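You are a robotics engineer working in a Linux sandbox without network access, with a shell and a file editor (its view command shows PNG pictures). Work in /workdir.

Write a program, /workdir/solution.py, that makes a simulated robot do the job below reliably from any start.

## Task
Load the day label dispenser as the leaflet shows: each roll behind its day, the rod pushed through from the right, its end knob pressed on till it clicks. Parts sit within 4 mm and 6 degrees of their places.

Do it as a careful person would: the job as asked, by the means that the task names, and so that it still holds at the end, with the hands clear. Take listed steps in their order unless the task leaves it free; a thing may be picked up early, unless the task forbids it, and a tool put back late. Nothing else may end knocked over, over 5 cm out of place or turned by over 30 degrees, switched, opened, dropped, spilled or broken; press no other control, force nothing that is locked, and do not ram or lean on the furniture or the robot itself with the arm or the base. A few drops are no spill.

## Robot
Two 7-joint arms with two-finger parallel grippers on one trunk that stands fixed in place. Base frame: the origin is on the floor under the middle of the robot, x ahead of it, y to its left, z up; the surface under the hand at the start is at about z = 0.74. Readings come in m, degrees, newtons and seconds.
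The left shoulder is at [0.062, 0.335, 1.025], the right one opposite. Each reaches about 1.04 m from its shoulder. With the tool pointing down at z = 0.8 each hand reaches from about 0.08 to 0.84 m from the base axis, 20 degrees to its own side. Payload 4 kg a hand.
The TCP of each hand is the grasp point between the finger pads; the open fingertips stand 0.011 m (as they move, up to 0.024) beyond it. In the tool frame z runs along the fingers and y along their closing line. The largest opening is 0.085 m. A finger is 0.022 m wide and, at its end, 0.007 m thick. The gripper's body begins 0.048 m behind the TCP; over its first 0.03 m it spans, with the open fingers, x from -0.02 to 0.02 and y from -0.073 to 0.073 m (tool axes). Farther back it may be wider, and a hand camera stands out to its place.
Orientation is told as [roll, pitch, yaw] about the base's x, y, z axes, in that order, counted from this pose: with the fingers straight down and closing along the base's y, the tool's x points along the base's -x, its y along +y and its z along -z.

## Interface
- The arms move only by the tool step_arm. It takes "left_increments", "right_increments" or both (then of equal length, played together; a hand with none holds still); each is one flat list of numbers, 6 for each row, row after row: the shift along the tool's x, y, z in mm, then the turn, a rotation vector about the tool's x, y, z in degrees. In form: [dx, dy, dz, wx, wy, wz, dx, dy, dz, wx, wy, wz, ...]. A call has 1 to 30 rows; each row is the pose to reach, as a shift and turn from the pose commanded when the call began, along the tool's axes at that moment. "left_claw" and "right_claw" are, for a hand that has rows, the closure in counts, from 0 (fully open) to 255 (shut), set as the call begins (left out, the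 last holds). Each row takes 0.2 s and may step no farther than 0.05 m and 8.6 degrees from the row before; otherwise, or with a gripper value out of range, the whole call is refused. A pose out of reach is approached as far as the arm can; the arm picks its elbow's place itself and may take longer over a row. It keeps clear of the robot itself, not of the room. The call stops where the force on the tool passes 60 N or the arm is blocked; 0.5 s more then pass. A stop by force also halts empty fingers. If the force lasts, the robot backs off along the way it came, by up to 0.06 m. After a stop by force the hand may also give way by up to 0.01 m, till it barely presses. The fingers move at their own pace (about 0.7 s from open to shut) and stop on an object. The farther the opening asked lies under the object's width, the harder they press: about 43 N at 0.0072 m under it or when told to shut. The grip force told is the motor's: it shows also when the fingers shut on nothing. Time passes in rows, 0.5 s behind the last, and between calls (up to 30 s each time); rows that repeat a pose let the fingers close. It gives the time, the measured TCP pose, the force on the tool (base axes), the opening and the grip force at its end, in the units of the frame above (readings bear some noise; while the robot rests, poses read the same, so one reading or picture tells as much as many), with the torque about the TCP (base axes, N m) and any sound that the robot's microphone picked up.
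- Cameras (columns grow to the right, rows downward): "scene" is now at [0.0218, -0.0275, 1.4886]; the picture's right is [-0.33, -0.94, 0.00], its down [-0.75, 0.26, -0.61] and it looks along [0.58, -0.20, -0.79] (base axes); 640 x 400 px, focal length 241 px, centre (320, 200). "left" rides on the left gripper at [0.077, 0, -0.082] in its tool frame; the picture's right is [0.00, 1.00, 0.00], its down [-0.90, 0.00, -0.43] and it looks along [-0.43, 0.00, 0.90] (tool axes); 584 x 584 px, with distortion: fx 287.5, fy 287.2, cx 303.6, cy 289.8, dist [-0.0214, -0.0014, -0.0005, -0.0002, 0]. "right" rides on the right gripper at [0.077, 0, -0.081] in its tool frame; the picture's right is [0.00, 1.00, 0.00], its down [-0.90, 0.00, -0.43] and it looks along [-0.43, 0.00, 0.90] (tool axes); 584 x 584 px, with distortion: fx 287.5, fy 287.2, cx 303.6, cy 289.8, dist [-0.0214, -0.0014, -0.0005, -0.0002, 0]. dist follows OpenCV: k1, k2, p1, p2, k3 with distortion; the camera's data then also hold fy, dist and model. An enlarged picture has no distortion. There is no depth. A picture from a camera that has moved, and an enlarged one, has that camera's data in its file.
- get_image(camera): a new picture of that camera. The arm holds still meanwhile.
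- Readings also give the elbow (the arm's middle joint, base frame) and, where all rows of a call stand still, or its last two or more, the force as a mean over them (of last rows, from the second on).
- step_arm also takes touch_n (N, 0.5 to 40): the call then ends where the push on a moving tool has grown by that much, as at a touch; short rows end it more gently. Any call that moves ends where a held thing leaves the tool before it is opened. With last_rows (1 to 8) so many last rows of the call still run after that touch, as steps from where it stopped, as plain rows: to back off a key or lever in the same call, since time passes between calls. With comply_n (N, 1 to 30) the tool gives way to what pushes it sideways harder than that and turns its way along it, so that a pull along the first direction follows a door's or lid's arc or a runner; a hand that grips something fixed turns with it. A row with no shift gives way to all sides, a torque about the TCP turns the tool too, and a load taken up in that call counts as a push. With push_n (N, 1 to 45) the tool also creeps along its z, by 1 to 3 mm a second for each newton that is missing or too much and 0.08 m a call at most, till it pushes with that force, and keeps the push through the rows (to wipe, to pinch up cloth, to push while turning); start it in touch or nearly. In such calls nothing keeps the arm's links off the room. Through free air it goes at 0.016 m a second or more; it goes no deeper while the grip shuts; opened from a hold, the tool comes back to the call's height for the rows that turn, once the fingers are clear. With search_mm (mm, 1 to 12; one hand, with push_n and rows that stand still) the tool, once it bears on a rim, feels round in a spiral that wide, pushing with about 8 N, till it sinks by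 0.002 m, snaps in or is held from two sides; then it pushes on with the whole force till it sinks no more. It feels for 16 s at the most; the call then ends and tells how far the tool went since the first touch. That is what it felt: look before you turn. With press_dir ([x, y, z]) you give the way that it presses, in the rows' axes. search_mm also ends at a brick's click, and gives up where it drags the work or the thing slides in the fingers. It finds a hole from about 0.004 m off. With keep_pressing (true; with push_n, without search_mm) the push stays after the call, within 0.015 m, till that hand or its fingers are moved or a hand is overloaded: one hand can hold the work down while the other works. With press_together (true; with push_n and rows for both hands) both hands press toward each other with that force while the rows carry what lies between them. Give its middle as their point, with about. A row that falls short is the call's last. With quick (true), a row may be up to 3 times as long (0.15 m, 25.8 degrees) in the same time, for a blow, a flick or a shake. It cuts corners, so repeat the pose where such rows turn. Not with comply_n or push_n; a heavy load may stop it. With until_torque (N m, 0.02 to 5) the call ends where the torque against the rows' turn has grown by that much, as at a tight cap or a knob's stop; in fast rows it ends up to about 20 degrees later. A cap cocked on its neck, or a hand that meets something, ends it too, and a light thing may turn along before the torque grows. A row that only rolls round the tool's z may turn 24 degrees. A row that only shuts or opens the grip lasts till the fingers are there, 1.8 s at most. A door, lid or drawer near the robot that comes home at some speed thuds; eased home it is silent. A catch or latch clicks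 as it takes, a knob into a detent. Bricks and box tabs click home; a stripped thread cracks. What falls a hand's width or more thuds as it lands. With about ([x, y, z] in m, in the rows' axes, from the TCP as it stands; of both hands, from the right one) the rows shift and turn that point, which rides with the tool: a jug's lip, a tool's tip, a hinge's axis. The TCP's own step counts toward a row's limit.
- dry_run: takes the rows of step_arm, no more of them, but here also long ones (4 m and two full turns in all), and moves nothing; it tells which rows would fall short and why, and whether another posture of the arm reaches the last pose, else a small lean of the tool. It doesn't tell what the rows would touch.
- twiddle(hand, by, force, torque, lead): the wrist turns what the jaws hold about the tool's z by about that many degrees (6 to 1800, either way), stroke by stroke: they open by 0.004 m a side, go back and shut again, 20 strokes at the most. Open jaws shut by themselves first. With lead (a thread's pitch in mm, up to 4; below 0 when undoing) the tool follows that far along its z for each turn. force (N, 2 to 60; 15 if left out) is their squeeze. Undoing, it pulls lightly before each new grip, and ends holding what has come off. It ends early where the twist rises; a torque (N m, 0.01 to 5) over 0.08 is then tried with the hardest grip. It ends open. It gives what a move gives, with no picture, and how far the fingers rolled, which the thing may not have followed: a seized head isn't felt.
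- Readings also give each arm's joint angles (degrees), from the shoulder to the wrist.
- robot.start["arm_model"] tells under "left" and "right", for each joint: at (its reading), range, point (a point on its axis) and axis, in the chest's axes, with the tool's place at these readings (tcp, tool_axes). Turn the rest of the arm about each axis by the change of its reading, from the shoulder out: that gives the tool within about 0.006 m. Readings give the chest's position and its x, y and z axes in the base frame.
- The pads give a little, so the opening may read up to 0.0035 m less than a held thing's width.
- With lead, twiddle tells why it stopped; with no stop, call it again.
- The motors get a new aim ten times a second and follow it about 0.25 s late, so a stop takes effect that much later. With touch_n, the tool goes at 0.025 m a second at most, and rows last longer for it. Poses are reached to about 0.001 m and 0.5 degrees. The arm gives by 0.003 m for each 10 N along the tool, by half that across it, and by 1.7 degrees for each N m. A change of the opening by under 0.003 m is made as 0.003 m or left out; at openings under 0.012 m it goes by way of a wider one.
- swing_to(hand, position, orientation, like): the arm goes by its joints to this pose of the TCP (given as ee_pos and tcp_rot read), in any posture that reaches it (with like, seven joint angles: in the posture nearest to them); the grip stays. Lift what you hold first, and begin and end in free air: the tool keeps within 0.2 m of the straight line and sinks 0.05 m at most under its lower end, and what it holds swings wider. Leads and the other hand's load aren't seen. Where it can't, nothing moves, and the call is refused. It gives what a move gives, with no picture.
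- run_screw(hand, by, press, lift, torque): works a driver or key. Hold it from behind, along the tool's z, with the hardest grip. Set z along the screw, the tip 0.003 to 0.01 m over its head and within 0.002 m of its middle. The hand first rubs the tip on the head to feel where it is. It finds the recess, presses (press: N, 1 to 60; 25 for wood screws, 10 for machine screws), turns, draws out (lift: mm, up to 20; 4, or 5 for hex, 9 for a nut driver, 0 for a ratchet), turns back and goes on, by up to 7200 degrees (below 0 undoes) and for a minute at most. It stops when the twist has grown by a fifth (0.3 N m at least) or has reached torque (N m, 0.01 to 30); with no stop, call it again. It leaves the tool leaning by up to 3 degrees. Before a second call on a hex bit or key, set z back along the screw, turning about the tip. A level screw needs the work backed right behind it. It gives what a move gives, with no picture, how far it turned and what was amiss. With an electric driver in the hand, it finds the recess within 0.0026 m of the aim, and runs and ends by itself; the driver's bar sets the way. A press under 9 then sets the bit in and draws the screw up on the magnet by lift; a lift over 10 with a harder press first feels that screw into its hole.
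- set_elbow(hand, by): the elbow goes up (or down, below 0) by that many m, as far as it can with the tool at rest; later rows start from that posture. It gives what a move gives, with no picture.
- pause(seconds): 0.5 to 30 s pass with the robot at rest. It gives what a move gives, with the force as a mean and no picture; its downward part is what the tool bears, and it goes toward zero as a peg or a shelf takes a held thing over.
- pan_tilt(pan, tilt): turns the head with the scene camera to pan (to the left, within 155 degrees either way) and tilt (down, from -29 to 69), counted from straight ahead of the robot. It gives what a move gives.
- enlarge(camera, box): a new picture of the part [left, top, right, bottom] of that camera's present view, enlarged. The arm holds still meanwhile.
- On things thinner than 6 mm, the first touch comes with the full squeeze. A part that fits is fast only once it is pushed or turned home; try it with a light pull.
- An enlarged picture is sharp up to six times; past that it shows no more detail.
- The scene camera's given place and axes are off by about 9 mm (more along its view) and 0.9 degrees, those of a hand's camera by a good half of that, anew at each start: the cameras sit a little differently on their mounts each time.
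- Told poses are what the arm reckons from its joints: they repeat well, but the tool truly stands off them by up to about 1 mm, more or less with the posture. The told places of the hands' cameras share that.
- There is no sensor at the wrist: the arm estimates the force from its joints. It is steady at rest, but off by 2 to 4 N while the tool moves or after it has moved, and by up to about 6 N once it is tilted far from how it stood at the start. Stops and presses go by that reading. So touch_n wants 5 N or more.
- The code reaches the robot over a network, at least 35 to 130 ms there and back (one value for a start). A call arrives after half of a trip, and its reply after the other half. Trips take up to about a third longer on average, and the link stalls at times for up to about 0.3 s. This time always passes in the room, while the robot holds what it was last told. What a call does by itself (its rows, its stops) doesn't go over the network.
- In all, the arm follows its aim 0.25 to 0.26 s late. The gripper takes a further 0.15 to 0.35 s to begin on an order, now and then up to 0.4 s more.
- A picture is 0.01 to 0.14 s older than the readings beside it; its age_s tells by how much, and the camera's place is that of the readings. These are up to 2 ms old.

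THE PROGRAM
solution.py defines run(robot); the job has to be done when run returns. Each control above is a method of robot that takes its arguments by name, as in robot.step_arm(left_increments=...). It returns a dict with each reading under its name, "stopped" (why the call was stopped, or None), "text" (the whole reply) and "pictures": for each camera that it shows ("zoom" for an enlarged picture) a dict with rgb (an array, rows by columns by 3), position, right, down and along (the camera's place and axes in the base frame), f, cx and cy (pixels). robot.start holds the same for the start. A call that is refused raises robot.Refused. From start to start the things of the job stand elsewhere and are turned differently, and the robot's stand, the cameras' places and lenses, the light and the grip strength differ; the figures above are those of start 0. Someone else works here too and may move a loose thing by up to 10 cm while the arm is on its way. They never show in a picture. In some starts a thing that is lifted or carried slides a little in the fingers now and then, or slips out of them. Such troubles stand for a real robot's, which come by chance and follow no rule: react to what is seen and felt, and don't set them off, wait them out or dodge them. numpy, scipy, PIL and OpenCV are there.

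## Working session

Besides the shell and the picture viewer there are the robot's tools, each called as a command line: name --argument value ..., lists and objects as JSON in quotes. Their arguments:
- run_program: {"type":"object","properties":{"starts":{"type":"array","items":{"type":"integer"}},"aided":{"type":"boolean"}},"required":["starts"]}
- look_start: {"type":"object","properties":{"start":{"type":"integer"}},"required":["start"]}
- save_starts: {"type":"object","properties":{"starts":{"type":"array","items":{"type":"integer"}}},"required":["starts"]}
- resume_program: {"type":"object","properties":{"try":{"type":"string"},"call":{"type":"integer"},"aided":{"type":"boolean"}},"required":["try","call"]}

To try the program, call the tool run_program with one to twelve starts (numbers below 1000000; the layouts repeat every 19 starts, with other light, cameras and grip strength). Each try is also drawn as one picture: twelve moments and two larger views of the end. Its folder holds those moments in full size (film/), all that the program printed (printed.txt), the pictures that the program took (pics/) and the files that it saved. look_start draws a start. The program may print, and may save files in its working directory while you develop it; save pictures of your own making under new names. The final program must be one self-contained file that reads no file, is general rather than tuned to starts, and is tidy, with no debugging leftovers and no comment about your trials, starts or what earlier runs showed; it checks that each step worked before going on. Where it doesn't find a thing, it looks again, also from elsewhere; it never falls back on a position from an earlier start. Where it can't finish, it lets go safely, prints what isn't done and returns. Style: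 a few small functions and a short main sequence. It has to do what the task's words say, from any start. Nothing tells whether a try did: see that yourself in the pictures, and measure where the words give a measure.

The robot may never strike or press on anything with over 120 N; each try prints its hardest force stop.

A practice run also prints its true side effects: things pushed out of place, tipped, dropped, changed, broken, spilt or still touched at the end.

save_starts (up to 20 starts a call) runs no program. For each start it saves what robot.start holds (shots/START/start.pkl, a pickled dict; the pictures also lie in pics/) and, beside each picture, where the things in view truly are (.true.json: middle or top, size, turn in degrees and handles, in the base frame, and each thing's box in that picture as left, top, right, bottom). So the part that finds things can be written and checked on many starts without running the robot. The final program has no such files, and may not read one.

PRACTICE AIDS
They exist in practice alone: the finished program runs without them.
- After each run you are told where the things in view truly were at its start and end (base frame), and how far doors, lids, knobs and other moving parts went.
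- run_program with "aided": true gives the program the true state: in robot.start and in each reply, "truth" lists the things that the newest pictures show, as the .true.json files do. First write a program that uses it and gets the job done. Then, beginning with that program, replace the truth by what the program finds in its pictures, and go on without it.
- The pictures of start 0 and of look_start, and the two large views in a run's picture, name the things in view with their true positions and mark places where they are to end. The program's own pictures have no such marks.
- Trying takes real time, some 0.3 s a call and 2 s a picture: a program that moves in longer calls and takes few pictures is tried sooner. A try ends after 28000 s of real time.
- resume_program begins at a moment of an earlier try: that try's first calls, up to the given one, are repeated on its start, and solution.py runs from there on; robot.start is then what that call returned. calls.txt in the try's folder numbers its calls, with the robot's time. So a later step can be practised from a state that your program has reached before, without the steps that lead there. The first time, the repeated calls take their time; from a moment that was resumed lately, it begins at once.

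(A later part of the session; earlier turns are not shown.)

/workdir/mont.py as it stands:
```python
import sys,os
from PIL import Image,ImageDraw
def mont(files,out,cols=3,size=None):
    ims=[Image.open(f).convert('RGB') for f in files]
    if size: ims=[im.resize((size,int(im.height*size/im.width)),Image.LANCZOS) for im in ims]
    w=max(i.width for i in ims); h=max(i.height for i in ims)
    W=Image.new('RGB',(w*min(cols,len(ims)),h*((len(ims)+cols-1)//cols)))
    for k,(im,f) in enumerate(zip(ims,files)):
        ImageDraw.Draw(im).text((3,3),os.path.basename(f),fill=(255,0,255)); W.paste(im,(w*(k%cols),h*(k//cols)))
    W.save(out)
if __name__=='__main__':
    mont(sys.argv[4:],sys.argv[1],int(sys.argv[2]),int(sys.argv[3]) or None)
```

run_program --starts '[0,1,2,3,4,5,6,7,8,9]' --aided true

```text
start 0: the program ran to its end; ended at 27 s after 8 calls; force stops 0; side effects: none; picture: runs/010_start0/film.png
truly, at the start (base frame, m): label dispenser middle [0.562, -0.042, 0.768], turned -94.0 degrees; roll divider middle [0.457, -0.3, 0.786], turned -86.0 degrees; roll divider middle [0.46, -0.342, 0.786], turned -86.0 degrees; roll divider middle [0.463, -0.384, 0.786], turned -86.0 degrees; roll divider middle [0.466, -0.426, 0.786], turned -86.0 degrees; roll divider middle [0.469, -0.468, 0.786], turned -86.0 degrees; roll divider middle [0.472, -0.51, 0.786], turned -86.0 degrees; monday label roll middle [0.412, 0.025, 0.773], turned -88.0 degrees; tuesday label roll middle [0.393, -0.142, 0.773], turned -88.0 degrees; wednesday label roll middle [0.432, 0.192, 0.773], turned -88.0 degrees; thursday label roll middle [0.399, -0.086, 0.773], turned -88.0 degrees; friday label roll middle [0.425, 0.136, 0.773], turned -88.0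 degrees; saturday label roll middle [0.406, -0.031, 0.773], turned -88.0 degrees; sunday label roll middle [0.419, 0.08, 0.773], turned -88.0 degrees; dispenser rod middle [0.719, -0.187, 0.767], turned -172.0 degrees; end knob middle [0.676, 0.178, 0.76], turned -26.0 degrees
truly, at the end (base frame, m): label dispenser middle [0.562, -0.042, 0.768], turned -94.0 degrees; roll divider middle [0.457, -0.3, 0.786], turned -86.0 degrees; roll divider middle [0.46, -0.342, 0.786], turned -86.0 degrees; roll divider middle [0.463, -0.384, 0.786], turned -86.0 degrees; roll divider middle [0.466, -0.426, 0.786], turned -86.0 degrees; roll divider middle [0.469, -0.468, 0.786], turned -86.0 degrees; roll divider middle [0.472, -0.51, 0.786], turned -86.0 degrees; monday label roll middle [0.412, 0.025, 0.773], turned -88.0 degrees; tuesday label roll middle [0.393, -0.142, 0.773], turned -88.0 degrees; wednesday label roll middle [0.432, 0.192, 0.773], turned -88.0 degrees; thursday label roll middle [0.399, -0.086, 0.773], turned -88.0 degrees; friday label roll middle [0.425, 0.136, 0.773], turned -88.0 degrees; saturday label roll middle [0.406, -0.031, 0.773], turned -88.0 degrees; sunday label roll middle [0.419, 0.08, 0.773], turned -88.0 degrees; dispenser rod middle [0.719, -0.187, 0.767], turned -172.0 degrees; end knob middle [0.676, 0.178, 0.76], turned -26.0 degrees
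True [14.4, 20.1, -9.4, 74.0, 7.3, 77.2, -24.0]
True [14.6, 20.0, -9.2, 73.7, 7.3, 77.7, -24.1]

start 1: the program ran to its end; ended at 25 s after 8 calls; force stops 0; side effects: none; picture: runs/010_start1/film.png
truly, at the start (base frame, m): label dispenser middle [0.65, 0.094, 0.768], turned -101.0 degrees; roll divider middle [0.6, -0.152, 0.786], turned -98.0 degrees; roll divider middle [0.594, -0.194, 0.786], turned -98.0 degrees; roll divider middle [0.588, -0.235, 0.786], turned -98.0 degrees; roll divider middle [0.582, -0.277, 0.786], turned -98.0 degrees; roll divider middle [0.576, -0.319, 0.786], turned -98.0 degrees; roll divider middle [0.571, -0.36, 0.786], turned -98.0 degrees; monday label roll middle [0.513, 0.107, 0.773], turned -88.0 degrees; tuesday label roll middle [0.511, -0.061, 0.773], turned -88.0 degrees; wednesday label roll middle [0.516, 0.275, 0.773], turned -89.0 degrees; thursday label roll middle [0.512, -0.005, 0.773], turned -89.0 degrees; friday label roll middle [0.515, 0.219, 0.773], turned -88.0 degrees; saturday label roll middle [0.513, 0.051, 0.773], turned -88.0 degrees; sunday label roll middle [0.514, 0.163, 0.773], turned -89.0 degrees; dispenser rod middle [0.724, -0.183, 0.767], turned -158.0 degrees; end knob middle [0.728, 0.311, 0.76], turned -26.0 degrees
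truly, at the end (base frame, m): label dispenser middle [0.65, 0.094, 0.768], turned -101.0 degrees; roll divider middle [0.6, -0.152, 0.786], turned -98.0 degrees; roll divider middle [0.594, -0.194, 0.786], turned -98.0 degrees; roll divider middle [0.588, -0.235, 0.786], turned -98.0 degrees; roll divider middle [0.582, -0.277, 0.786], turned -98.0 degrees; roll divider middle [0.576, -0.319, 0.786], turned -98.0 degrees; roll divider middle [0.571, -0.36, 0.786], turned -98.0 degrees; monday label roll middle [0.513, 0.107, 0.773], turned -88.0 degrees; tuesday label roll middle [0.511, -0.061, 0.773], turned -88.0 degrees; wednesday label roll middle [0.516, 0.275, 0.773], turned -89.0 degrees; thursday label roll middle [0.512, -0.005, 0.773], turned -89.0 degrees; friday label roll middle [0.515, 0.219, 0.773], turned -88.0 degrees; saturday label roll middle [0.513, 0.051, 0.773], turned -88.0 degrees; sunday label roll middle [0.514, 0.163, 0.773], turned -89.0 degrees; dispenser rod middle [0.724, -0.183, 0.767], turned -158.0 degrees; end knob middle [0.728, 0.311, 0.76], turned -26.0 degrees
True [13.0, 20.0, -11.4, 74.1, 7.9, 77.0, -24.7]
True [14.2, 19.8, -9.3, 73.9, 7.2, 77.3, -23.8]

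start 2: the program ran to its end; ended at 25 s after 8 calls; force stops 0; side effects: none; picture: runs/010_start2/film.png
truly, at the start (base frame, m): label dispenser middle [0.608, 0.096, 0.768], turned -93.0 degrees; roll divider middle [0.534, -0.094, 0.786], turned -97.0 degrees; roll divider middle [0.528, -0.136, 0.786], turned -97.0 degrees; roll divider middle [0.523, -0.177, 0.786], turned -97.0 degrees; roll divider middle [0.517, -0.219, 0.786], turned -97.0 degrees; roll divider middle [0.512, -0.261, 0.786], turned -97.0 degrees; roll divider middle [0.506, -0.302, 0.786], turned -97.0 degrees; monday label roll middle [0.463, 0.159, 0.773], turned -87.0 degrees; tuesday label roll middle [0.459, -0.009, 0.773], turned -89.0 degrees; wednesday label roll middle [0.468, 0.327, 0.773], turned -89.0 degrees; thursday label roll middle [0.46, 0.047, 0.773], turned -89.0 degrees; friday label roll middle [0.466, 0.271, 0.773], turned -87.0 degrees; saturday label roll middle [0.462, 0.103, 0.773], turned -87.0 degrees; sunday label roll middle [0.465, 0.215, 0.773], turned -89.0 degrees; dispenser rod middle [0.729, -0.228, 0.767], turned 178.0 degrees; end knob middle [0.754, 0.254, 0.76], turned -6.0 degrees
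truly, at the end (base frame, m): label dispenser middle [0.608, 0.096, 0.768], turned -93.0 degrees; roll divider middle [0.534, -0.094, 0.786], turned -97.0 degrees; roll divider middle [0.528, -0.136, 0.786], turned -97.0 degrees; roll divider middle [0.523, -0.177, 0.786], turned -97.0 degrees; roll divider middle [0.517, -0.219, 0.786], turned -97.0 degrees; roll divider middle [0.512, -0.261, 0.786], turned -97.0 degrees; roll divider middle [0.506, -0.302, 0.786], turned -97.0 degrees; monday label roll middle [0.463, 0.159, 0.773], turned -87.0 degrees; tuesday label roll middle [0.459, -0.009, 0.773], turned -89.0 degrees; wednesday label roll middle [0.468, 0.327, 0.773], turned -89.0 degrees; thursday label roll middle [0.46, 0.047, 0.773], turned -89.0 degrees; friday label roll middle [0.466, 0.271, 0.773], turned -87.0 degrees; saturday label roll middle [0.462, 0.103, 0.773], turned -87.0 degrees; sunday label roll middle [0.465, 0.215, 0.773], turned -89.0 degrees; dispenser rod middle [0.729, -0.228, 0.767], turned 178.0 degrees; end knob middle [0.754, 0.254, 0.76], turned -6.0 degrees
True [13.4, 20.0, -10.9, 74.0, 8.1, 77.2, -24.5]
True [15.1, 19.9, -8.4, 73.9, 6.8, 77.3, -23.8]

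start 3: the program ran to its end; ended at 25 s after 8 calls; force stops 0; side effects: none; picture: runs/010_start3/film.png
truly, at the start (base frame, m): label dispenser middle [0.61, 0.026, 0.768], turned -92.0 degrees; roll divider middle [0.515, -0.191, 0.786], turned -96.0 degrees; roll divider middle [0.511, -0.232, 0.786], turned -96.0 degrees; roll divider middle [0.506, -0.274, 0.786], turned -96.0 degrees; roll divider middle [0.502, -0.316, 0.786], turned -96.0 degrees; roll divider middle [0.498, -0.358, 0.786], turned -96.0 degrees; roll divider middle [0.494, -0.4, 0.786], turned -96.0 degrees; monday label roll middle [0.419, 0.07, 0.773], turned -86.0 degrees; tuesday label roll middle [0.444, -0.096, 0.773], turned -86.0 degrees; wednesday label roll middle [0.394, 0.236, 0.773], turned -86.0 degrees; thursday label roll middle [0.436, -0.041, 0.773], turned -86.0 degrees; friday label roll middle [0.402, 0.181, 0.773], turned -86.0 degrees; saturday label roll middle [0.427, 0.014, 0.773], turned -86.0 degrees; sunday label roll middle [0.411, 0.125, 0.773], turned -86.0 degrees; dispenser rod middle [0.638, -0.277, 0.767], turned -171.0 degrees; end knob middle [0.537, 0.19, 0.76], turned -10.0 degrees
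truly, at the end (base frame, m): label dispenser middle [0.61, 0.026, 0.768], turned -92.0 degrees; roll divider middle [0.515, -0.191, 0.786], turned -96.0 degrees; roll divider middle [0.511, -0.232, 0.786], turned -96.0 degrees; roll divider middle [0.506, -0.274, 0.786], turned -96.0 degrees; roll divider middle [0.502, -0.316, 0.786], turned -96.0 degrees; roll divider middle [0.498, -0.358, 0.786], turned -96.0 degrees; roll divider middle [0.494, -0.4, 0.786], turned -96.0 degrees; monday label roll middle [0.419, 0.07, 0.773], turned -86.0 degrees; tuesday label roll middle [0.444, -0.096, 0.773], turned -86.0 degrees; wednesday label roll middle [0.394, 0.236, 0.773], turned -86.0 degrees; thursday label roll middle [0.436, -0.041, 0.773], turned -86.0 degrees; friday label roll middle [0.402, 0.181, 0.773], turned -86.0 degrees; saturday label roll middle [0.427, 0.014, 0.773], turned -86.0 degrees; sunday label roll middle [0.411, 0.125, 0.773], turned -86.0 degrees; dispenser rod middle [0.638, -0.277, 0.767], turned -171.0 degrees; end knob middle [0.537, 0.19, 0.76], turned -10.0 degrees
True [12.4, 20.2, -11.9, 73.7, 8.3, 77.2, -24.8]
True [13.9, 20.4, -10.0, 73.3, 7.3, 77.9, -23.7]

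start 4: the program ran to its end; ended at 25 s after 8 calls; force stops 0; side effects: none; picture: runs/010_start4/film.png
truly, at the start (base frame, m): label dispenser middle [0.649, -0.075, 0.768], turned -95.0 degrees; roll divider middle [0.602, -0.265, 0.786], turned -71.0 degrees; roll divider middle [0.616, -0.305, 0.786], turned -71.0 degrees; roll divider middle [0.63, -0.344, 0.786], turned -71.0 degrees; roll divider middle [0.643, -0.384, 0.786], turned -71.0 degrees; roll divider middle [0.657, -0.424, 0.786], turned -71.0 degrees; roll divider middle [0.671, -0.463, 0.786], turned -71.0 degrees; monday label roll middle [0.49, 0.023, 0.773], turned -88.0 degrees; tuesday label roll middle [0.491, -0.145, 0.773], turned -88.0 degrees; wednesday label roll middle [0.489, 0.191, 0.773], turned -89.0 degrees; thursday label roll middle [0.49, -0.089, 0.773], turned -89.0 degrees; friday label roll middle [0.489, 0.135, 0.773], turned -88.0 degrees; saturday label roll middle [0.49, -0.033, 0.773], turned -88.0 degrees; sunday label roll middle [0.49, 0.079, 0.773], turned -89.0 degrees; dispenser rod middle [0.784, -0.349, 0.767], turned -170.0 degrees; end knob middle [0.617, 0.224, 0.76], turned -27.0 degrees
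truly, at the end (base frame, m): label dispenser middle [0.649, -0.075, 0.768], turned -95.0 degrees; roll divider middle [0.602, -0.265, 0.786], turned -71.0 degrees; roll divider middle [0.616, -0.305, 0.786], turned -71.0 degrees; roll divider middle [0.63, -0.344, 0.786], turned -71.0 degrees; roll divider middle [0.643, -0.384, 0.786], turned -71.0 degrees; roll divider middle [0.657, -0.424, 0.786], turned -71.0 degrees; roll divider middle [0.671, -0.463, 0.786], turned -71.0 degrees; monday label roll middle [0.49, 0.023, 0.773], turned -88.0 degrees; tuesday label roll middle [0.491, -0.145, 0.773], turned -88.0 degrees; wednesday label roll middle [0.489, 0.191, 0.773], turned -89.0 degrees; thursday label roll middle [0.49, -0.089, 0.773], turned -89.0 degrees; friday label roll middle [0.489, 0.135, 0.773], turned -88.0 degrees; saturday label roll middle [0.49, -0.033, 0.773], turned -88.0 degrees; sunday label roll middle [0.49, 0.079, 0.773], turned -89.0 degrees; dispenser rod middle [0.784, -0.349, 0.767], turned -170.0 degrees; end knob middle [0.617, 0.224, 0.76], turned -27.0 degrees
True [13.6, 20.1, -10.1, 73.7, 7.3, 77.4, -23.8]
True [13.7, 20.0, -10.5, 74.1, 7.7, 77.1, -24.3]

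start 5: the program ran to its end; ended at 27 s after 8 calls; force stops 0; side effects: none; picture: runs/010_start5/film.png
truly, at the start (base frame, m): label dispenser middle [0.589, 0.196, 0.768], turned -87.0 degrees; roll divider middle [0.511, -0.097, 0.786], turned -99.0 degrees; roll divider middle [0.504, -0.138, 0.786], turned -99.0 degrees; roll divider middle [0.497, -0.18, 0.786], turned -99.0 degrees; roll divider middle [0.491, -0.221, 0.786], turned -99.0 degrees; roll divider middle [0.484, -0.263, 0.786], turned -99.0 degrees; roll divider middle [0.478, -0.304, 0.786], turned -99.0 degrees; monday label roll middle [0.417, 0.234, 0.773], turned 0.0 degrees; tuesday label roll middle [0.436, 0.067, 0.773], turned 0.0 degrees; wednesday label roll middle [0.397, 0.401, 0.773], turned 0.0 degrees; thursday label roll middle [0.43, 0.123, 0.773], turned 0.0 degrees; friday label roll middle [0.404, 0.345, 0.773], turned 0.0 degrees; saturday label roll middle [0.423, 0.178, 0.773], turned 0.0 degrees; sunday label roll middle [0.41, 0.289, 0.773], turned 0.0 degrees; dispenser rod middle [0.637, -0.154, 0.767], turned 162.0 degrees; end knob middle [0.563, 0.364, 0.76], turned -35.0 degrees
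truly, at the end (base frame, m): label dispenser middle [0.589, 0.196, 0.768], turned -87.0 degrees; roll divider middle [0.511, -0.097, 0.786], turned -99.0 degrees; roll divider middle [0.504, -0.138, 0.786], turned -99.0 degrees; roll divider middle [0.497, -0.18, 0.786], turned -99.0 degrees; roll divider middle [0.491, -0.221, 0.786], turned -99.0 degrees; roll divider middle [0.484, -0.263, 0.786], turned -99.0 degrees; roll divider middle [0.478, -0.304, 0.786], turned -99.0 degrees; monday label roll middle [0.417, 0.234, 0.773], turned 0.0 degrees; tuesday label roll middle [0.436, 0.067, 0.773], turned 0.0 degrees; wednesday label roll middle [0.397, 0.401, 0.773], turned 0.0 degrees; thursday label roll middle [0.43, 0.123, 0.773], turned 0.0 degrees; friday label roll middle [0.404, 0.345, 0.773], turned 0.0 degrees; saturday label roll middle [0.423, 0.178, 0.773], turned 0.0 degrees; sunday label roll middle [0.41, 0.289, 0.773], turned 0.0 degrees; dispenser rod middle [0.637, -0.154, 0.767], turned 162.0 degrees; end knob middle [0.563, 0.364, 0.76], turned -35.0 degrees
True [13.6, 20.1, -10.8, 73.6, 7.9, 77.5, -24.6]
True [14.1, 20.0, -9.6, 73.7, 7.3, 77.5, -23.9]

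start 6: the program ran to its end; ended at 25 s after 8 calls; force stops 0; side effects: none; picture: runs/010_start6/film.png
truly, at the start (base frame, m): label dispenser middle [0.544, 0.115, 0.768], turned -98.0 degrees; roll divider middle [0.421, -0.147, 0.786], turned -62.0 degrees; roll divider middle [0.441, -0.184, 0.786], turned -62.0 degrees; roll divider middle [0.461, -0.221, 0.786], turned -62.0 degrees; roll divider middle [0.481, -0.258, 0.786], turned -62.0 degrees; roll divider middle [0.501, -0.295, 0.786], turned -62.0 degrees; roll divider middle [0.521, -0.332, 0.786], turned -62.0 degrees; monday label roll middle [0.405, 0.253, 0.773], turned 0.0 degrees; tuesday label roll middle [0.389, 0.086, 0.773], turned 0.0 degrees; wednesday label roll middle [0.42, 0.421, 0.773], turned 0.0 degrees; thursday label roll middle [0.394, 0.142, 0.773], turned 0.0 degrees; friday label roll middle [0.415, 0.365, 0.773], turned 0.0 degrees; saturday label roll middle [0.4, 0.198, 0.773], turned 0.0 degrees; sunday label roll middle [0.41, 0.309, 0.773], turned 0.0 degrees; dispenser rod middle [0.694, -0.117, 0.767], turned -171.0 degrees; end knob middle [0.564, 0.305, 0.76], turned 3.0 degrees
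truly, at the end (base frame, m): label dispenser middle [0.544, 0.115, 0.768], turned -98.0 degrees; roll divider middle [0.421, -0.147, 0.786], turned -62.0 degrees; roll divider middle [0.441, -0.184, 0.786], turned -62.0 degrees; roll divider middle [0.461, -0.221, 0.786], turned -62.0 degrees; roll divider middle [0.481, -0.258, 0.786], turned -62.0 degrees; roll divider middle [0.501, -0.295, 0.786], turned -62.0 degrees; roll divider middle [0.521, -0.332, 0.786], turned -62.0 degrees; monday label roll middle [0.405, 0.253, 0.773], turned 0.0 degrees; tuesday label roll middle [0.389, 0.086, 0.773], turned 0.0 degrees; wednesday label roll middle [0.42, 0.421, 0.773], turned 0.0 degrees; thursday label roll middle [0.394, 0.142, 0.773], turned 0.0 degrees; friday label roll middle [0.415, 0.365, 0.773], turned 0.0 degrees; saturday label roll middle [0.4, 0.198, 0.773], turned 0.0 degrees; sunday label roll middle [0.41, 0.309, 0.773], turned 0.0 degrees; dispenser rod middle [0.694, -0.117, 0.767], turned -171.0 degrees; end knob middle [0.564, 0.305, 0.76], turned 3.0 degrees
True [13.8, 20.1, -9.8, 73.7, 7.2, 77.5, -24.1]
True [13.8, 20.0, -9.6, 73.6, 7.1, 77.4, -23.8]

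start 7: the program ran to its end; ended at 25 s after 8 calls; force stops 0; side effects: none; picture: runs/010_start7/film.png
truly, at the start (base frame, m): label dispenser middle [0.615, 0.196, 0.768], turned -111.0 degrees; roll divider middle [0.577, -0.075, 0.786], turned -79.0 degrees; roll divider middle [0.585, -0.116, 0.786], turned -79.0 degrees; roll divider middle [0.593, -0.157, 0.786], turned -79.0 degrees; roll divider middle [0.601, -0.198, 0.786], turned -79.0 degrees; roll divider middle [0.609, -0.24, 0.786], turned -79.0 degrees; roll divider middle [0.618, -0.281, 0.786], turned -79.0 degrees; monday label roll middle [0.446, 0.292, 0.773], turned -88.0 degrees; tuesday label roll middle [0.444, 0.124, 0.773], turned -88.0 degrees; wednesday label roll middle [0.448, 0.46, 0.773], turned -89.0 degrees; thursday label roll middle [0.444, 0.18, 0.773], turned -89.0 degrees; friday label roll middle [0.447, 0.404, 0.773], turned -88.0 degrees; saturday label roll middle [0.445, 0.236, 0.773], turned -88.0 degrees; sunday label roll middle [0.446, 0.348, 0.773], turned -89.0 degrees; dispenser rod middle [0.769, -0.062, 0.767], turned 176.0 degrees; end knob middle [0.638, 0.447, 0.76], turned -36.0 degrees
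truly, at the end (base frame, m): label dispenser middle [0.615, 0.196, 0.768], turned -111.0 degrees; roll divider middle [0.577, -0.075, 0.786], turned -79.0 degrees; roll divider middle [0.585, -0.116, 0.786], turned -79.0 degrees; roll divider middle [0.593, -0.157, 0.786], turned -79.0 degrees; roll divider middle [0.601, -0.198, 0.786], turned -79.0 degrees; roll divider middle [0.609, -0.24, 0.786], turned -79.0 degrees; roll divider middle [0.618, -0.281, 0.786], turned -79.0 degrees; monday label roll middle [0.446, 0.292, 0.773], turned -88.0 degrees; tuesday label roll middle [0.444, 0.124, 0.773], turned -88.0 degrees; wednesday label roll middle [0.448, 0.46, 0.773], turned -89.0 degrees; thursday label roll middle [0.444, 0.18, 0.773], turned -89.0 degrees; friday label roll middle [0.447, 0.404, 0.773], turned -88.0 degrees; saturday label roll middle [0.445, 0.236, 0.773], turned -88.0 degrees; sunday label roll middle [0.446, 0.348, 0.773], turned -89.0 degrees; dispenser rod middle [0.769, -0.062, 0.767], turned 176.0 degrees; end knob middle [0.638, 0.447, 0.76], turned -36.0 degrees
True [14.2, 19.9, -9.3, 74.1, 7.1, 77.2, -23.7]
True [14.4, 19.8, -9.4, 74.1, 7.1, 77.1, -24.0]

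start 8: the program ran to its end; ended at 25 s after 8 calls; force stops 0; side effects: none; picture: runs/010_start8/film.png
truly, at the start (base frame, m): label dispenser middle [0.714, -0.016, 0.768], turned -82.0 degrees; roll divider middle [0.544, -0.28, 0.786], turned -60.0 degrees; roll divider middle [0.565, -0.316, 0.786], turned -60.0 degrees; roll divider middle [0.586, -0.353, 0.786], turned -60.0 degrees; roll divider middle [0.608, -0.389, 0.786], turned -60.0 degrees; roll divider middle [0.629, -0.425, 0.786], turned -60.0 degrees; roll divider middle [0.65, -0.461, 0.786], turned -60.0 degrees; monday label roll middle [0.534, 0.096, 0.773], turned -86.0 degrees; tuesday label roll middle [0.523, -0.072, 0.773], turned -86.0 degrees; wednesday label roll middle [0.544, 0.263, 0.773], turned -88.0 degrees; thursday label roll middle [0.526, -0.016, 0.773], turned -88.0 degrees; friday label roll middle [0.541, 0.208, 0.773], turned -86.0 degrees; saturday label roll middle [0.53, 0.04, 0.773], turned -86.0 degrees; sunday label roll middle [0.537, 0.152, 0.773], turned -90.0 degrees; dispenser rod middle [0.751, -0.361, 0.767], turned 173.0 degrees; end knob middle [0.799, 0.205, 0.76], turned 17.0 degrees
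truly, at the end (base frame, m): label dispenser middle [0.714, -0.016, 0.768], turned -82.0 degrees; roll divider middle [0.544, -0.28, 0.786], turned -60.0 degrees; roll divider middle [0.565, -0.316, 0.786], turned -60.0 degrees; roll divider middle [0.586, -0.353, 0.786], turned -60.0 degrees; roll divider middle [0.608, -0.389, 0.786], turned -60.0 degrees; roll divider middle [0.629, -0.425, 0.786], turned -60.0 degrees; roll divider middle [0.65, -0.461, 0.786], turned -60.0 degrees; monday label roll middle [0.534, 0.096, 0.773], turned -86.0 degrees; tuesday label roll middle [0.523, -0.072, 0.773], turned -86.0 degrees; wednesday label roll middle [0.544, 0.263, 0.773], turned -88.0 degrees; thursday label roll middle [0.526, -0.016, 0.773], turned -88.0 degrees; friday label roll middle [0.541, 0.208, 0.773], turned -86.0 degrees; saturday label roll middle [0.53, 0.04, 0.773], turned -86.0 degrees; sunday label roll middle [0.537, 0.152, 0.773], turned -90.0 degrees; dispenser rod middle [0.751, -0.361, 0.767], turned 173.0 degrees; end knob middle [0.799, 0.205, 0.76], turned 17.0 degrees
True [14.2, 20.0, -9.0, 73.7, 6.8, 77.3, -23.7]
True [14.5, 20.1, -8.9, 73.4, 7.0, 77.6, -23.8]

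start 9: the program ran to its end; ended at 25 s after 8 calls; force stops 0; side effects: none; picture: runs/010_start9/film.png
truly, at the start (base frame, m): label dispenser middle [0.536, 0.175, 0.768], turned -95.0 degrees; roll divider middle [0.525, 0.0, 0.786], turned -100.0 degrees; roll divider middle [0.518, -0.041, 0.786], turned -100.0 degrees; roll divider middle [0.511, -0.082, 0.786], turned -100.0 degrees; roll divider middle [0.504, -0.124, 0.786], turned -100.0 degrees; roll divider middle [0.496, -0.165, 0.786], turned -100.0 degrees; roll divider middle [0.489, -0.206, 0.786], turned -100.0 degrees; monday label roll middle [0.403, 0.267, 0.773], turned 0.0 degrees; tuesday label roll middle [0.399, 0.099, 0.773], turned 0.0 degrees; wednesday label roll middle [0.408, 0.435, 0.773], turned 0.0 degrees; thursday label roll middle [0.4, 0.155, 0.773], turned 0.0 degrees; friday label roll middle [0.407, 0.379, 0.773], turned 0.0 degrees; saturday label roll middle [0.402, 0.211, 0.773], turned 0.0 degrees; sunday label roll middle [0.405, 0.323, 0.773], turned 0.0 degrees; dispenser rod middle [0.669, -0.048, 0.767], turned 174.0 degrees; end knob middle [0.589, 0.398, 0.76], turned -2.0 degrees
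truly, at the end (base frame, m): label dispenser middle [0.536, 0.175, 0.768], turned -95.0 degrees; roll divider middle [0.525, 0.0, 0.786], turned -100.0 degrees; roll divider middle [0.518, -0.041, 0.786], turned -100.0 degrees; roll divider middle [0.511, -0.082, 0.786], turned -100.0 degrees; roll divider middle [0.504, -0.124, 0.786], turned -100.0 degrees; roll divider middle [0.496, -0.165, 0.786], turned -100.0 degrees; roll divider middle [0.489, -0.206, 0.786], turned -100.0 degrees; monday label roll middle [0.403, 0.267, 0.773], turned 0.0 degrees; tuesday label roll middle [0.399, 0.099, 0.773], turned 0.0 degrees; wednesday label roll middle [0.408, 0.435, 0.773], turned 0.0 degrees; thursday label roll middle [0.4, 0.155, 0.773], turned 0.0 degrees; friday label roll middle [0.407, 0.379, 0.773], turned 0.0 degrees; saturday label roll middle [0.402, 0.211, 0.773], turned 0.0 degrees; sunday label roll middle [0.405, 0.323, 0.773], turned 0.0 degrees; dispenser rod middle [0.669, -0.048, 0.767], turned 174.0 degrees; end knob middle [0.589, 0.398, 0.76], turned -2.0 degrees
True [13.3, 19.9, -11.0, 74.1, 7.9, 77.1, -24.4]
True [15.5, 19.8, -7.2, 73.9, 6.1, 77.2, -23.2]
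```

run_program --starts '[11,12,13,15,17,18]' --aided true

```text
start 11: the program ran to its end; ended at 27 s after 8 calls; force stops 0; side effects: none; picture: runs/011_start11/film.png
truly, at the start (base frame, m): label dispenser middle [0.592, 0.182, 0.768], turned -100.0 degrees; roll divider middle [0.561, -0.079, 0.786], turned -116.0 degrees; roll divider middle [0.542, -0.117, 0.786], turned -116.0 degrees; roll divider middle [0.524, -0.154, 0.786], turned -116.0 degrees; roll divider middle [0.505, -0.192, 0.786], turned -116.0 degrees; roll divider middle [0.487, -0.23, 0.786], turned -116.0 degrees; roll divider middle [0.468, -0.268, 0.786], turned -116.0 degrees; monday label roll middle [0.428, 0.215, 0.773], turned 0.0 degrees; tuesday label roll middle [0.425, 0.047, 0.773], turned 0.0 degrees; wednesday label roll middle [0.431, 0.383, 0.773], turned 0.0 degrees; thursday label roll middle [0.426, 0.103, 0.773], turned 0.0 degrees; friday label roll middle [0.43, 0.327, 0.773], turned 0.0 degrees; saturday label roll middle [0.427, 0.159, 0.773], turned 0.0 degrees; sunday label roll middle [0.429, 0.271, 0.773], turned 0.0 degrees; dispenser rod middle [0.694, -0.127, 0.767], turned -170.0 degrees; end knob middle [0.685, 0.414, 0.76], turned 3.0 degrees
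truly, at the end (base frame, m): label dispenser middle [0.592, 0.182, 0.768], turned -100.0 degrees; roll divider middle [0.561, -0.079, 0.786], turned -116.0 degrees; roll divider middle [0.542, -0.117, 0.786], turned -116.0 degrees; roll divider middle [0.524, -0.154, 0.786], turned -116.0 degrees; roll divider middle [0.505, -0.192, 0.786], turned -116.0 degrees; roll divider middle [0.487, -0.23, 0.786], turned -116.0 degrees; roll divider middle [0.468, -0.268, 0.786], turned -116.0 degrees; monday label roll middle [0.428, 0.215, 0.773], turned 0.0 degrees; tuesday label roll middle [0.425, 0.047, 0.773], turned 0.0 degrees; wednesday label roll middle [0.431, 0.383, 0.773], turned 0.0 degrees; thursday label roll middle [0.426, 0.103, 0.773], turned 0.0 degrees; friday label roll middle [0.43, 0.327, 0.773], turned 0.0 degrees; saturday label roll middle [0.427, 0.159, 0.773], turned 0.0 degrees; sunday label roll middle [0.429, 0.271, 0.773], turned 0.0 degrees; dispenser rod middle [0.694, -0.127, 0.767], turned -170.0 degrees; end knob middle [0.685, 0.414, 0.76], turned 3.0 degrees
True [16.0, 19.4, -7.2, 74.8, 6.6, 76.5, -23.6]
True [14.4, 19.9, -9.4, 74.0, 7.5, 77.3, -24.0]

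start 12: the program ran to its end; ended at 25 s after 8 calls; force stops 0; side effects: none; picture: runs/011_start12/film.png
truly, at the start (base frame, m): label dispenser middle [0.73, 0.103, 0.768], turned -85.0 degrees; roll divider middle [0.629, -0.068, 0.786], turned -76.0 degrees; roll divider middle [0.639, -0.109, 0.786], turned -76.0 degrees; roll divider middle [0.649, -0.149, 0.786], turned -76.0 degrees; roll divider middle [0.659, -0.19, 0.786], turned -76.0 degrees; roll divider middle [0.669, -0.231, 0.786], turned -76.0 degrees; roll divider middle [0.679, -0.272, 0.786], turned -76.0 degrees; monday label roll middle [0.558, 0.227, 0.773], turned -88.0 degrees; tuesday label roll middle [0.562, 0.059, 0.773], turned -88.0 degrees; wednesday label roll middle [0.554, 0.395, 0.773], turned -89.0 degrees; thursday label roll middle [0.561, 0.115, 0.773], turned -89.0 degrees; friday label roll middle [0.556, 0.339, 0.773], turned -88.0 degrees; saturday label roll middle [0.559, 0.171, 0.773], turned -88.0 degrees; sunday label roll middle [0.557, 0.283, 0.773], turned -89.0 degrees; dispenser rod middle [0.856, -0.035, 0.767], turned -170.0 degrees; end knob middle [0.851, 0.27, 0.76], turned -26.0 degrees
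truly, at the end (base frame, m): label dispenser middle [0.73, 0.103, 0.768], turned -85.0 degrees; roll divider middle [0.629, -0.068, 0.786], turned -76.0 degrees; roll divider middle [0.639, -0.109, 0.786], turned -76.0 degrees; roll divider middle [0.649, -0.149, 0.786], turned -76.0 degrees; roll divider middle [0.659, -0.19, 0.786], turned -76.0 degrees; roll divider middle [0.669, -0.231, 0.786], turned -76.0 degrees; roll divider middle [0.679, -0.272, 0.786], turned -76.0 degrees; monday label roll middle [0.558, 0.227, 0.773], turned -88.0 degrees; tuesday label roll middle [0.562, 0.059, 0.773], turned -88.0 degrees; wednesday label roll middle [0.554, 0.395, 0.773], turned -89.0 degrees; thursday label roll middle [0.561, 0.115, 0.773], turned -89.0 degrees; friday label roll middle [0.556, 0.339, 0.773], turned -88.0 degrees; saturday label roll middle [0.559, 0.171, 0.773], turned -88.0 degrees; sunday label roll middle [0.557, 0.283, 0.773], turned -89.0 degrees; dispenser rod middle [0.856, -0.035, 0.767], turned -170.0 degrees; end knob middle [0.851, 0.27, 0.76], turned -26.0 degrees
True [14.3, 19.9, -9.4, 74.0, 7.3, 77.0, -23.8]
True [14.5, 20.1, -9.1, 73.6, 7.2, 77.4, -24.2]

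start 13: the program ran to its end; ended at 25 s after 8 calls; force stops 0; side effects: none; picture: runs/011_start13/film.png
truly, at the start (base frame, m): label dispenser middle [0.57, 0.064, 0.768], turned -84.0 degrees; roll divider middle [0.507, -0.105, 0.786], turned -92.0 degrees; roll divider middle [0.505, -0.147, 0.786], turned -92.0 degrees; roll divider middle [0.503, -0.189, 0.786], turned -92.0 degrees; roll divider middle [0.502, -0.231, 0.786], turned -92.0 degrees; roll divider middle [0.5, -0.273, 0.786], turned -92.0 degrees; roll divider middle [0.498, -0.315, 0.786], turned -92.0 degrees; monday label roll middle [0.4, 0.205, 0.773], turned -86.0 degrees; tuesday label roll middle [0.417, 0.038, 0.773], turned -86.0 degrees; wednesday label roll middle [0.382, 0.372, 0.773], turned -86.0 degrees; thursday label roll middle [0.411, 0.094, 0.773], turned -86.0 degrees; friday label roll middle [0.388, 0.317, 0.773], turned -86.0 degrees; saturday label roll middle [0.406, 0.15, 0.773], turned -86.0 degrees; sunday label roll middle [0.394, 0.261, 0.773], turned -86.0 degrees; dispenser rod middle [0.614, -0.224, 0.767], turned -167.0 degrees; end knob middle [0.509, 0.321, 0.76], turned 12.0 degrees
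truly, at the end (base frame, m): label dispenser middle [0.57, 0.064, 0.768], turned -84.0 degrees; roll divider middle [0.507, -0.105, 0.786], turned -92.0 degrees; roll divider middle [0.505, -0.147, 0.786], turned -92.0 degrees; roll divider middle [0.503, -0.189, 0.786], turned -92.0 degrees; roll divider middle [0.502, -0.231, 0.786], turned -92.0 degrees; roll divider middle [0.5, -0.273, 0.786], turned -92.0 degrees; roll divider middle [0.498, -0.315, 0.786], turned -92.0 degrees; monday label roll middle [0.4, 0.205, 0.773], turned -86.0 degrees; tuesday label roll middle [0.417, 0.038, 0.773], turned -86.0 degrees; wednesday label roll middle [0.382, 0.372, 0.773], turned -86.0 degrees; thursday label roll middle [0.411, 0.094, 0.773], turned -86.0 degrees; friday label roll middle [0.388, 0.317, 0.773], turned -86.0 degrees; saturday label roll middle [0.406, 0.15, 0.773], turned -86.0 degrees; sunday label roll middle [0.394, 0.261, 0.773], turned -86.0 degrees; dispenser rod middle [0.614, -0.224, 0.767], turned -167.0 degrees; end knob middle [0.509, 0.321, 0.76], turned 12.0 degrees
True [13.7, 19.9, -10.5, 74.1, 7.7, 77.1, -24.2]
True [14.5, 20.1, -9.6, 73.9, 7.7, 77.3, -24.4]

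start 15: the program ran to its end; ended at 27 s after 8 calls; force stops 0; side effects: none; picture: runs/011_start15/film.png
truly, at the start (base frame, m): label dispenser middle [0.63, 0.131, 0.768], turned -97.0 degrees; roll divider middle [0.537, -0.113, 0.786], turned -60.0 degrees; roll divider middle [0.558, -0.15, 0.786], turned -60.0 degrees; roll divider middle [0.578, -0.186, 0.786], turned -60.0 degrees; roll divider middle [0.599, -0.222, 0.786], turned -60.0 degrees; roll divider middle [0.62, -0.259, 0.786], turned -60.0 degrees; roll divider middle [0.641, -0.295, 0.786], turned -60.0 degrees; monday label roll middle [0.497, 0.216, 0.773], turned 0.0 degrees; tuesday label roll middle [0.49, 0.048, 0.773], turned 0.0 degrees; wednesday label roll middle [0.504, 0.384, 0.773], turned 0.0 degrees; thursday label roll middle [0.492, 0.104, 0.773], turned 0.0 degrees; friday label roll middle [0.502, 0.328, 0.773], turned 0.0 degrees; saturday label roll middle [0.495, 0.16, 0.773], turned 0.0 degrees; sunday label roll middle [0.5, 0.272, 0.773], turned 0.0 degrees; dispenser rod middle [0.733, -0.162, 0.767], turned -174.0 degrees; end knob middle [0.653, 0.303, 0.76], turned -20.0 degrees
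truly, at the end (base frame, m): label dispenser middle [0.63, 0.131, 0.768], turned -97.0 degrees; roll divider middle [0.537, -0.113, 0.786], turned -60.0 degrees; roll divider middle [0.558, -0.15, 0.786], turned -60.0 degrees; roll divider middle [0.578, -0.186, 0.786], turned -60.0 degrees; roll divider middle [0.599, -0.222, 0.786], turned -60.0 degrees; roll divider middle [0.62, -0.259, 0.786], turned -60.0 degrees; roll divider middle [0.641, -0.295, 0.786], turned -60.0 degrees; monday label roll middle [0.497, 0.216, 0.773], turned 0.0 degrees; tuesday label roll middle [0.49, 0.048, 0.773], turned 0.0 degrees; wednesday label roll middle [0.504, 0.384, 0.773], turned 0.0 degrees; thursday label roll middle [0.492, 0.104, 0.773], turned 0.0 degrees; friday label roll middle [0.502, 0.328, 0.773], turned 0.0 degrees; saturday label roll middle [0.495, 0.16, 0.773], turned 0.0 degrees; sunday label roll middle [0.5, 0.272, 0.773], turned 0.0 degrees; dispenser rod middle [0.733, -0.162, 0.767], turned -174.0 degrees; end knob middle [0.653, 0.303, 0.76], turned -20.0 degrees
True [14.3, 19.7, -9.4, 74.4, 7.3, 76.9, -23.6]
True [12.9, 20.0, -11.8, 74.1, 8.4, 77.2, -24.9]

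start 17: the program ran to its end; ended at 25 s after 8 calls; force stops 0; side effects: none; picture: runs/011_start17/film.png
truly, at the start (base frame, m): label dispenser middle [0.5, 0.069, 0.768], turned -90.0 degrees; roll divider middle [0.4, -0.195, 0.786], turned -88.0 degrees; roll divider middle [0.401, -0.237, 0.786], turned -88.0 degrees; roll divider middle [0.403, -0.279, 0.786], turned -88.0 degrees; roll divider middle [0.404, -0.321, 0.786], turned -88.0 degrees; roll divider middle [0.405, -0.363, 0.786], turned -88.0 degrees; roll divider middle [0.407, -0.405, 0.786], turned -88.0 degrees; monday label roll middle [0.349, 0.198, 0.773], turned -88.0 degrees; tuesday label roll middle [0.358, 0.031, 0.773], turned -88.0 degrees; wednesday label roll middle [0.34, 0.366, 0.773], turned -89.0 degrees; thursday label roll middle [0.355, 0.087, 0.773], turned -89.0 degrees; friday label roll middle [0.343, 0.31, 0.773], turned -88.0 degrees; saturday label roll middle [0.352, 0.143, 0.773], turned -88.0 degrees; sunday label roll middle [0.346, 0.254, 0.773], turned -90.0 degrees; dispenser rod middle [0.516, -0.272, 0.767], turned -164.0 degrees; end knob middle [0.667, 0.21, 0.76], turned -34.0 degrees
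truly, at the end (base frame, m): label dispenser middle [0.5, 0.069, 0.768], turned -90.0 degrees; roll divider middle [0.4, -0.195, 0.786], turned -88.0 degrees; roll divider middle [0.401, -0.237, 0.786], turned -88.0 degrees; roll divider middle [0.403, -0.279, 0.786], turned -88.0 degrees; roll divider middle [0.404, -0.321, 0.786], turned -88.0 degrees; roll divider middle [0.405, -0.363, 0.786], turned -88.0 degrees; roll divider middle [0.407, -0.405, 0.786], turned -88.0 degrees; monday label roll middle [0.349, 0.198, 0.773], turned -88.0 degrees; tuesday label roll middle [0.358, 0.031, 0.773], turned -88.0 degrees; wednesday label roll middle [0.34, 0.366, 0.773], turned -89.0 degrees; thursday label roll middle [0.355, 0.087, 0.773], turned -89.0 degrees; friday label roll middle [0.343, 0.31, 0.773], turned -88.0 degrees; saturday label roll middle [0.352, 0.143, 0.773], turned -88.0 degrees; sunday label roll middle [0.346, 0.254, 0.773], turned -90.0 degrees; dispenser rod middle [0.516, -0.272, 0.767], turned -164.0 degrees; end knob middle [0.667, 0.21, 0.76], turned -34.0 degrees
True [14.4, 19.9, -9.3, 74.3, 7.4, 76.8, -24.3]
True [13.9, 19.8, -10.1, 74.0, 7.5, 77.2, -24.0]

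start 18: the program ran to its end; ended at 25 s after 8 calls; force stops 0; side effects: none; picture: runs/011_start18/film.png
truly, at the start (base frame, m): label dispenser middle [0.615, -0.024, 0.768], turned 96.0 degrees; roll divider middle [0.537, -0.199, 0.786], turned -92.0 degrees; roll divider middle [0.535, -0.241, 0.786], turned -92.0 degrees; roll divider middle [0.534, -0.283, 0.786], turned -92.0 degrees; roll divider middle [0.532, -0.325, 0.786], turned -92.0 degrees; roll divider middle [0.53, -0.367, 0.786], turned -92.0 degrees; roll divider middle [0.529, -0.409, 0.786], turned -92.0 degrees; monday label roll middle [0.446, 0.147, 0.773], turned -86.0 degrees; tuesday label roll middle [0.461, -0.02, 0.773], turned -86.0 degrees; wednesday label roll middle [0.431, 0.315, 0.773], turned -86.0 degrees; thursday label roll middle [0.456, 0.036, 0.773], turned -86.0 degrees; friday label roll middle [0.436, 0.259, 0.773], turned -86.0 degrees; saturday label roll middle [0.451, 0.091, 0.773], turned -86.0 degrees; sunday label roll middle [0.441, 0.203, 0.773], turned -86.0 degrees; dispenser rod middle [0.757, -0.285, 0.767], turned 170.0 degrees; end knob middle [0.747, 0.258, 0.76], turned -30.0 degrees
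truly, at the end (base frame, m): label dispenser middle [0.615, -0.024, 0.768], turned 96.0 degrees; roll divider middle [0.537, -0.199, 0.786], turned -92.0 degrees; roll divider middle [0.535, -0.241, 0.786], turned -92.0 degrees; roll divider middle [0.534, -0.283, 0.786], turned -92.0 degrees; roll divider middle [0.532, -0.325, 0.786], turned -92.0 degrees; roll divider middle [0.53, -0.367, 0.786], turned -92.0 degrees; roll divider middle [0.529, -0.409, 0.786], turned -92.0 degrees; monday label roll middle [0.446, 0.147, 0.773], turned -86.0 degrees; tuesday label roll middle [0.461, -0.02, 0.773], turned -86.0 degrees; wednesday label roll middle [0.431, 0.315, 0.773], turned -86.0 degrees; thursday label roll middle [0.456, 0.036, 0.773], turned -86.0 degrees; friday label roll middle [0.436, 0.259, 0.773], turned -86.0 degrees; saturday label roll middle [0.451, 0.091, 0.773], turned -86.0 degrees; sunday label roll middle [0.441, 0.203, 0.773], turned -86.0 degrees; dispenser rod middle [0.757, -0.285, 0.767], turned 170.0 degrees; end knob middle [0.747, 0.258, 0.76], turned -30.0 degrees
True [13.2, 20.2, -10.8, 74.0, 7.7, 77.1, -24.4]
True [14.3, 19.9, -9.6, 73.9, 7.5, 77.3, -24.4]
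```

```bash
cd /workdir; ls runs/011_start18/pics; python mont.py /tmp/a.png 6 330 $(for s in 010_start0 010_start1 010_start2 010_start5 010_start6 010_start8 010_start9 011_start11 011_start12 011_start15 011_start17 011_start18; do ls runs/$s/pics/00[1-9]*.png; done)
```

```text
000_left.json
000_left.png
000_right.json
000_right.png
000_scene.json
000_scene.png
006_left.json
006_left.png
010_right.json
010_right.png
```

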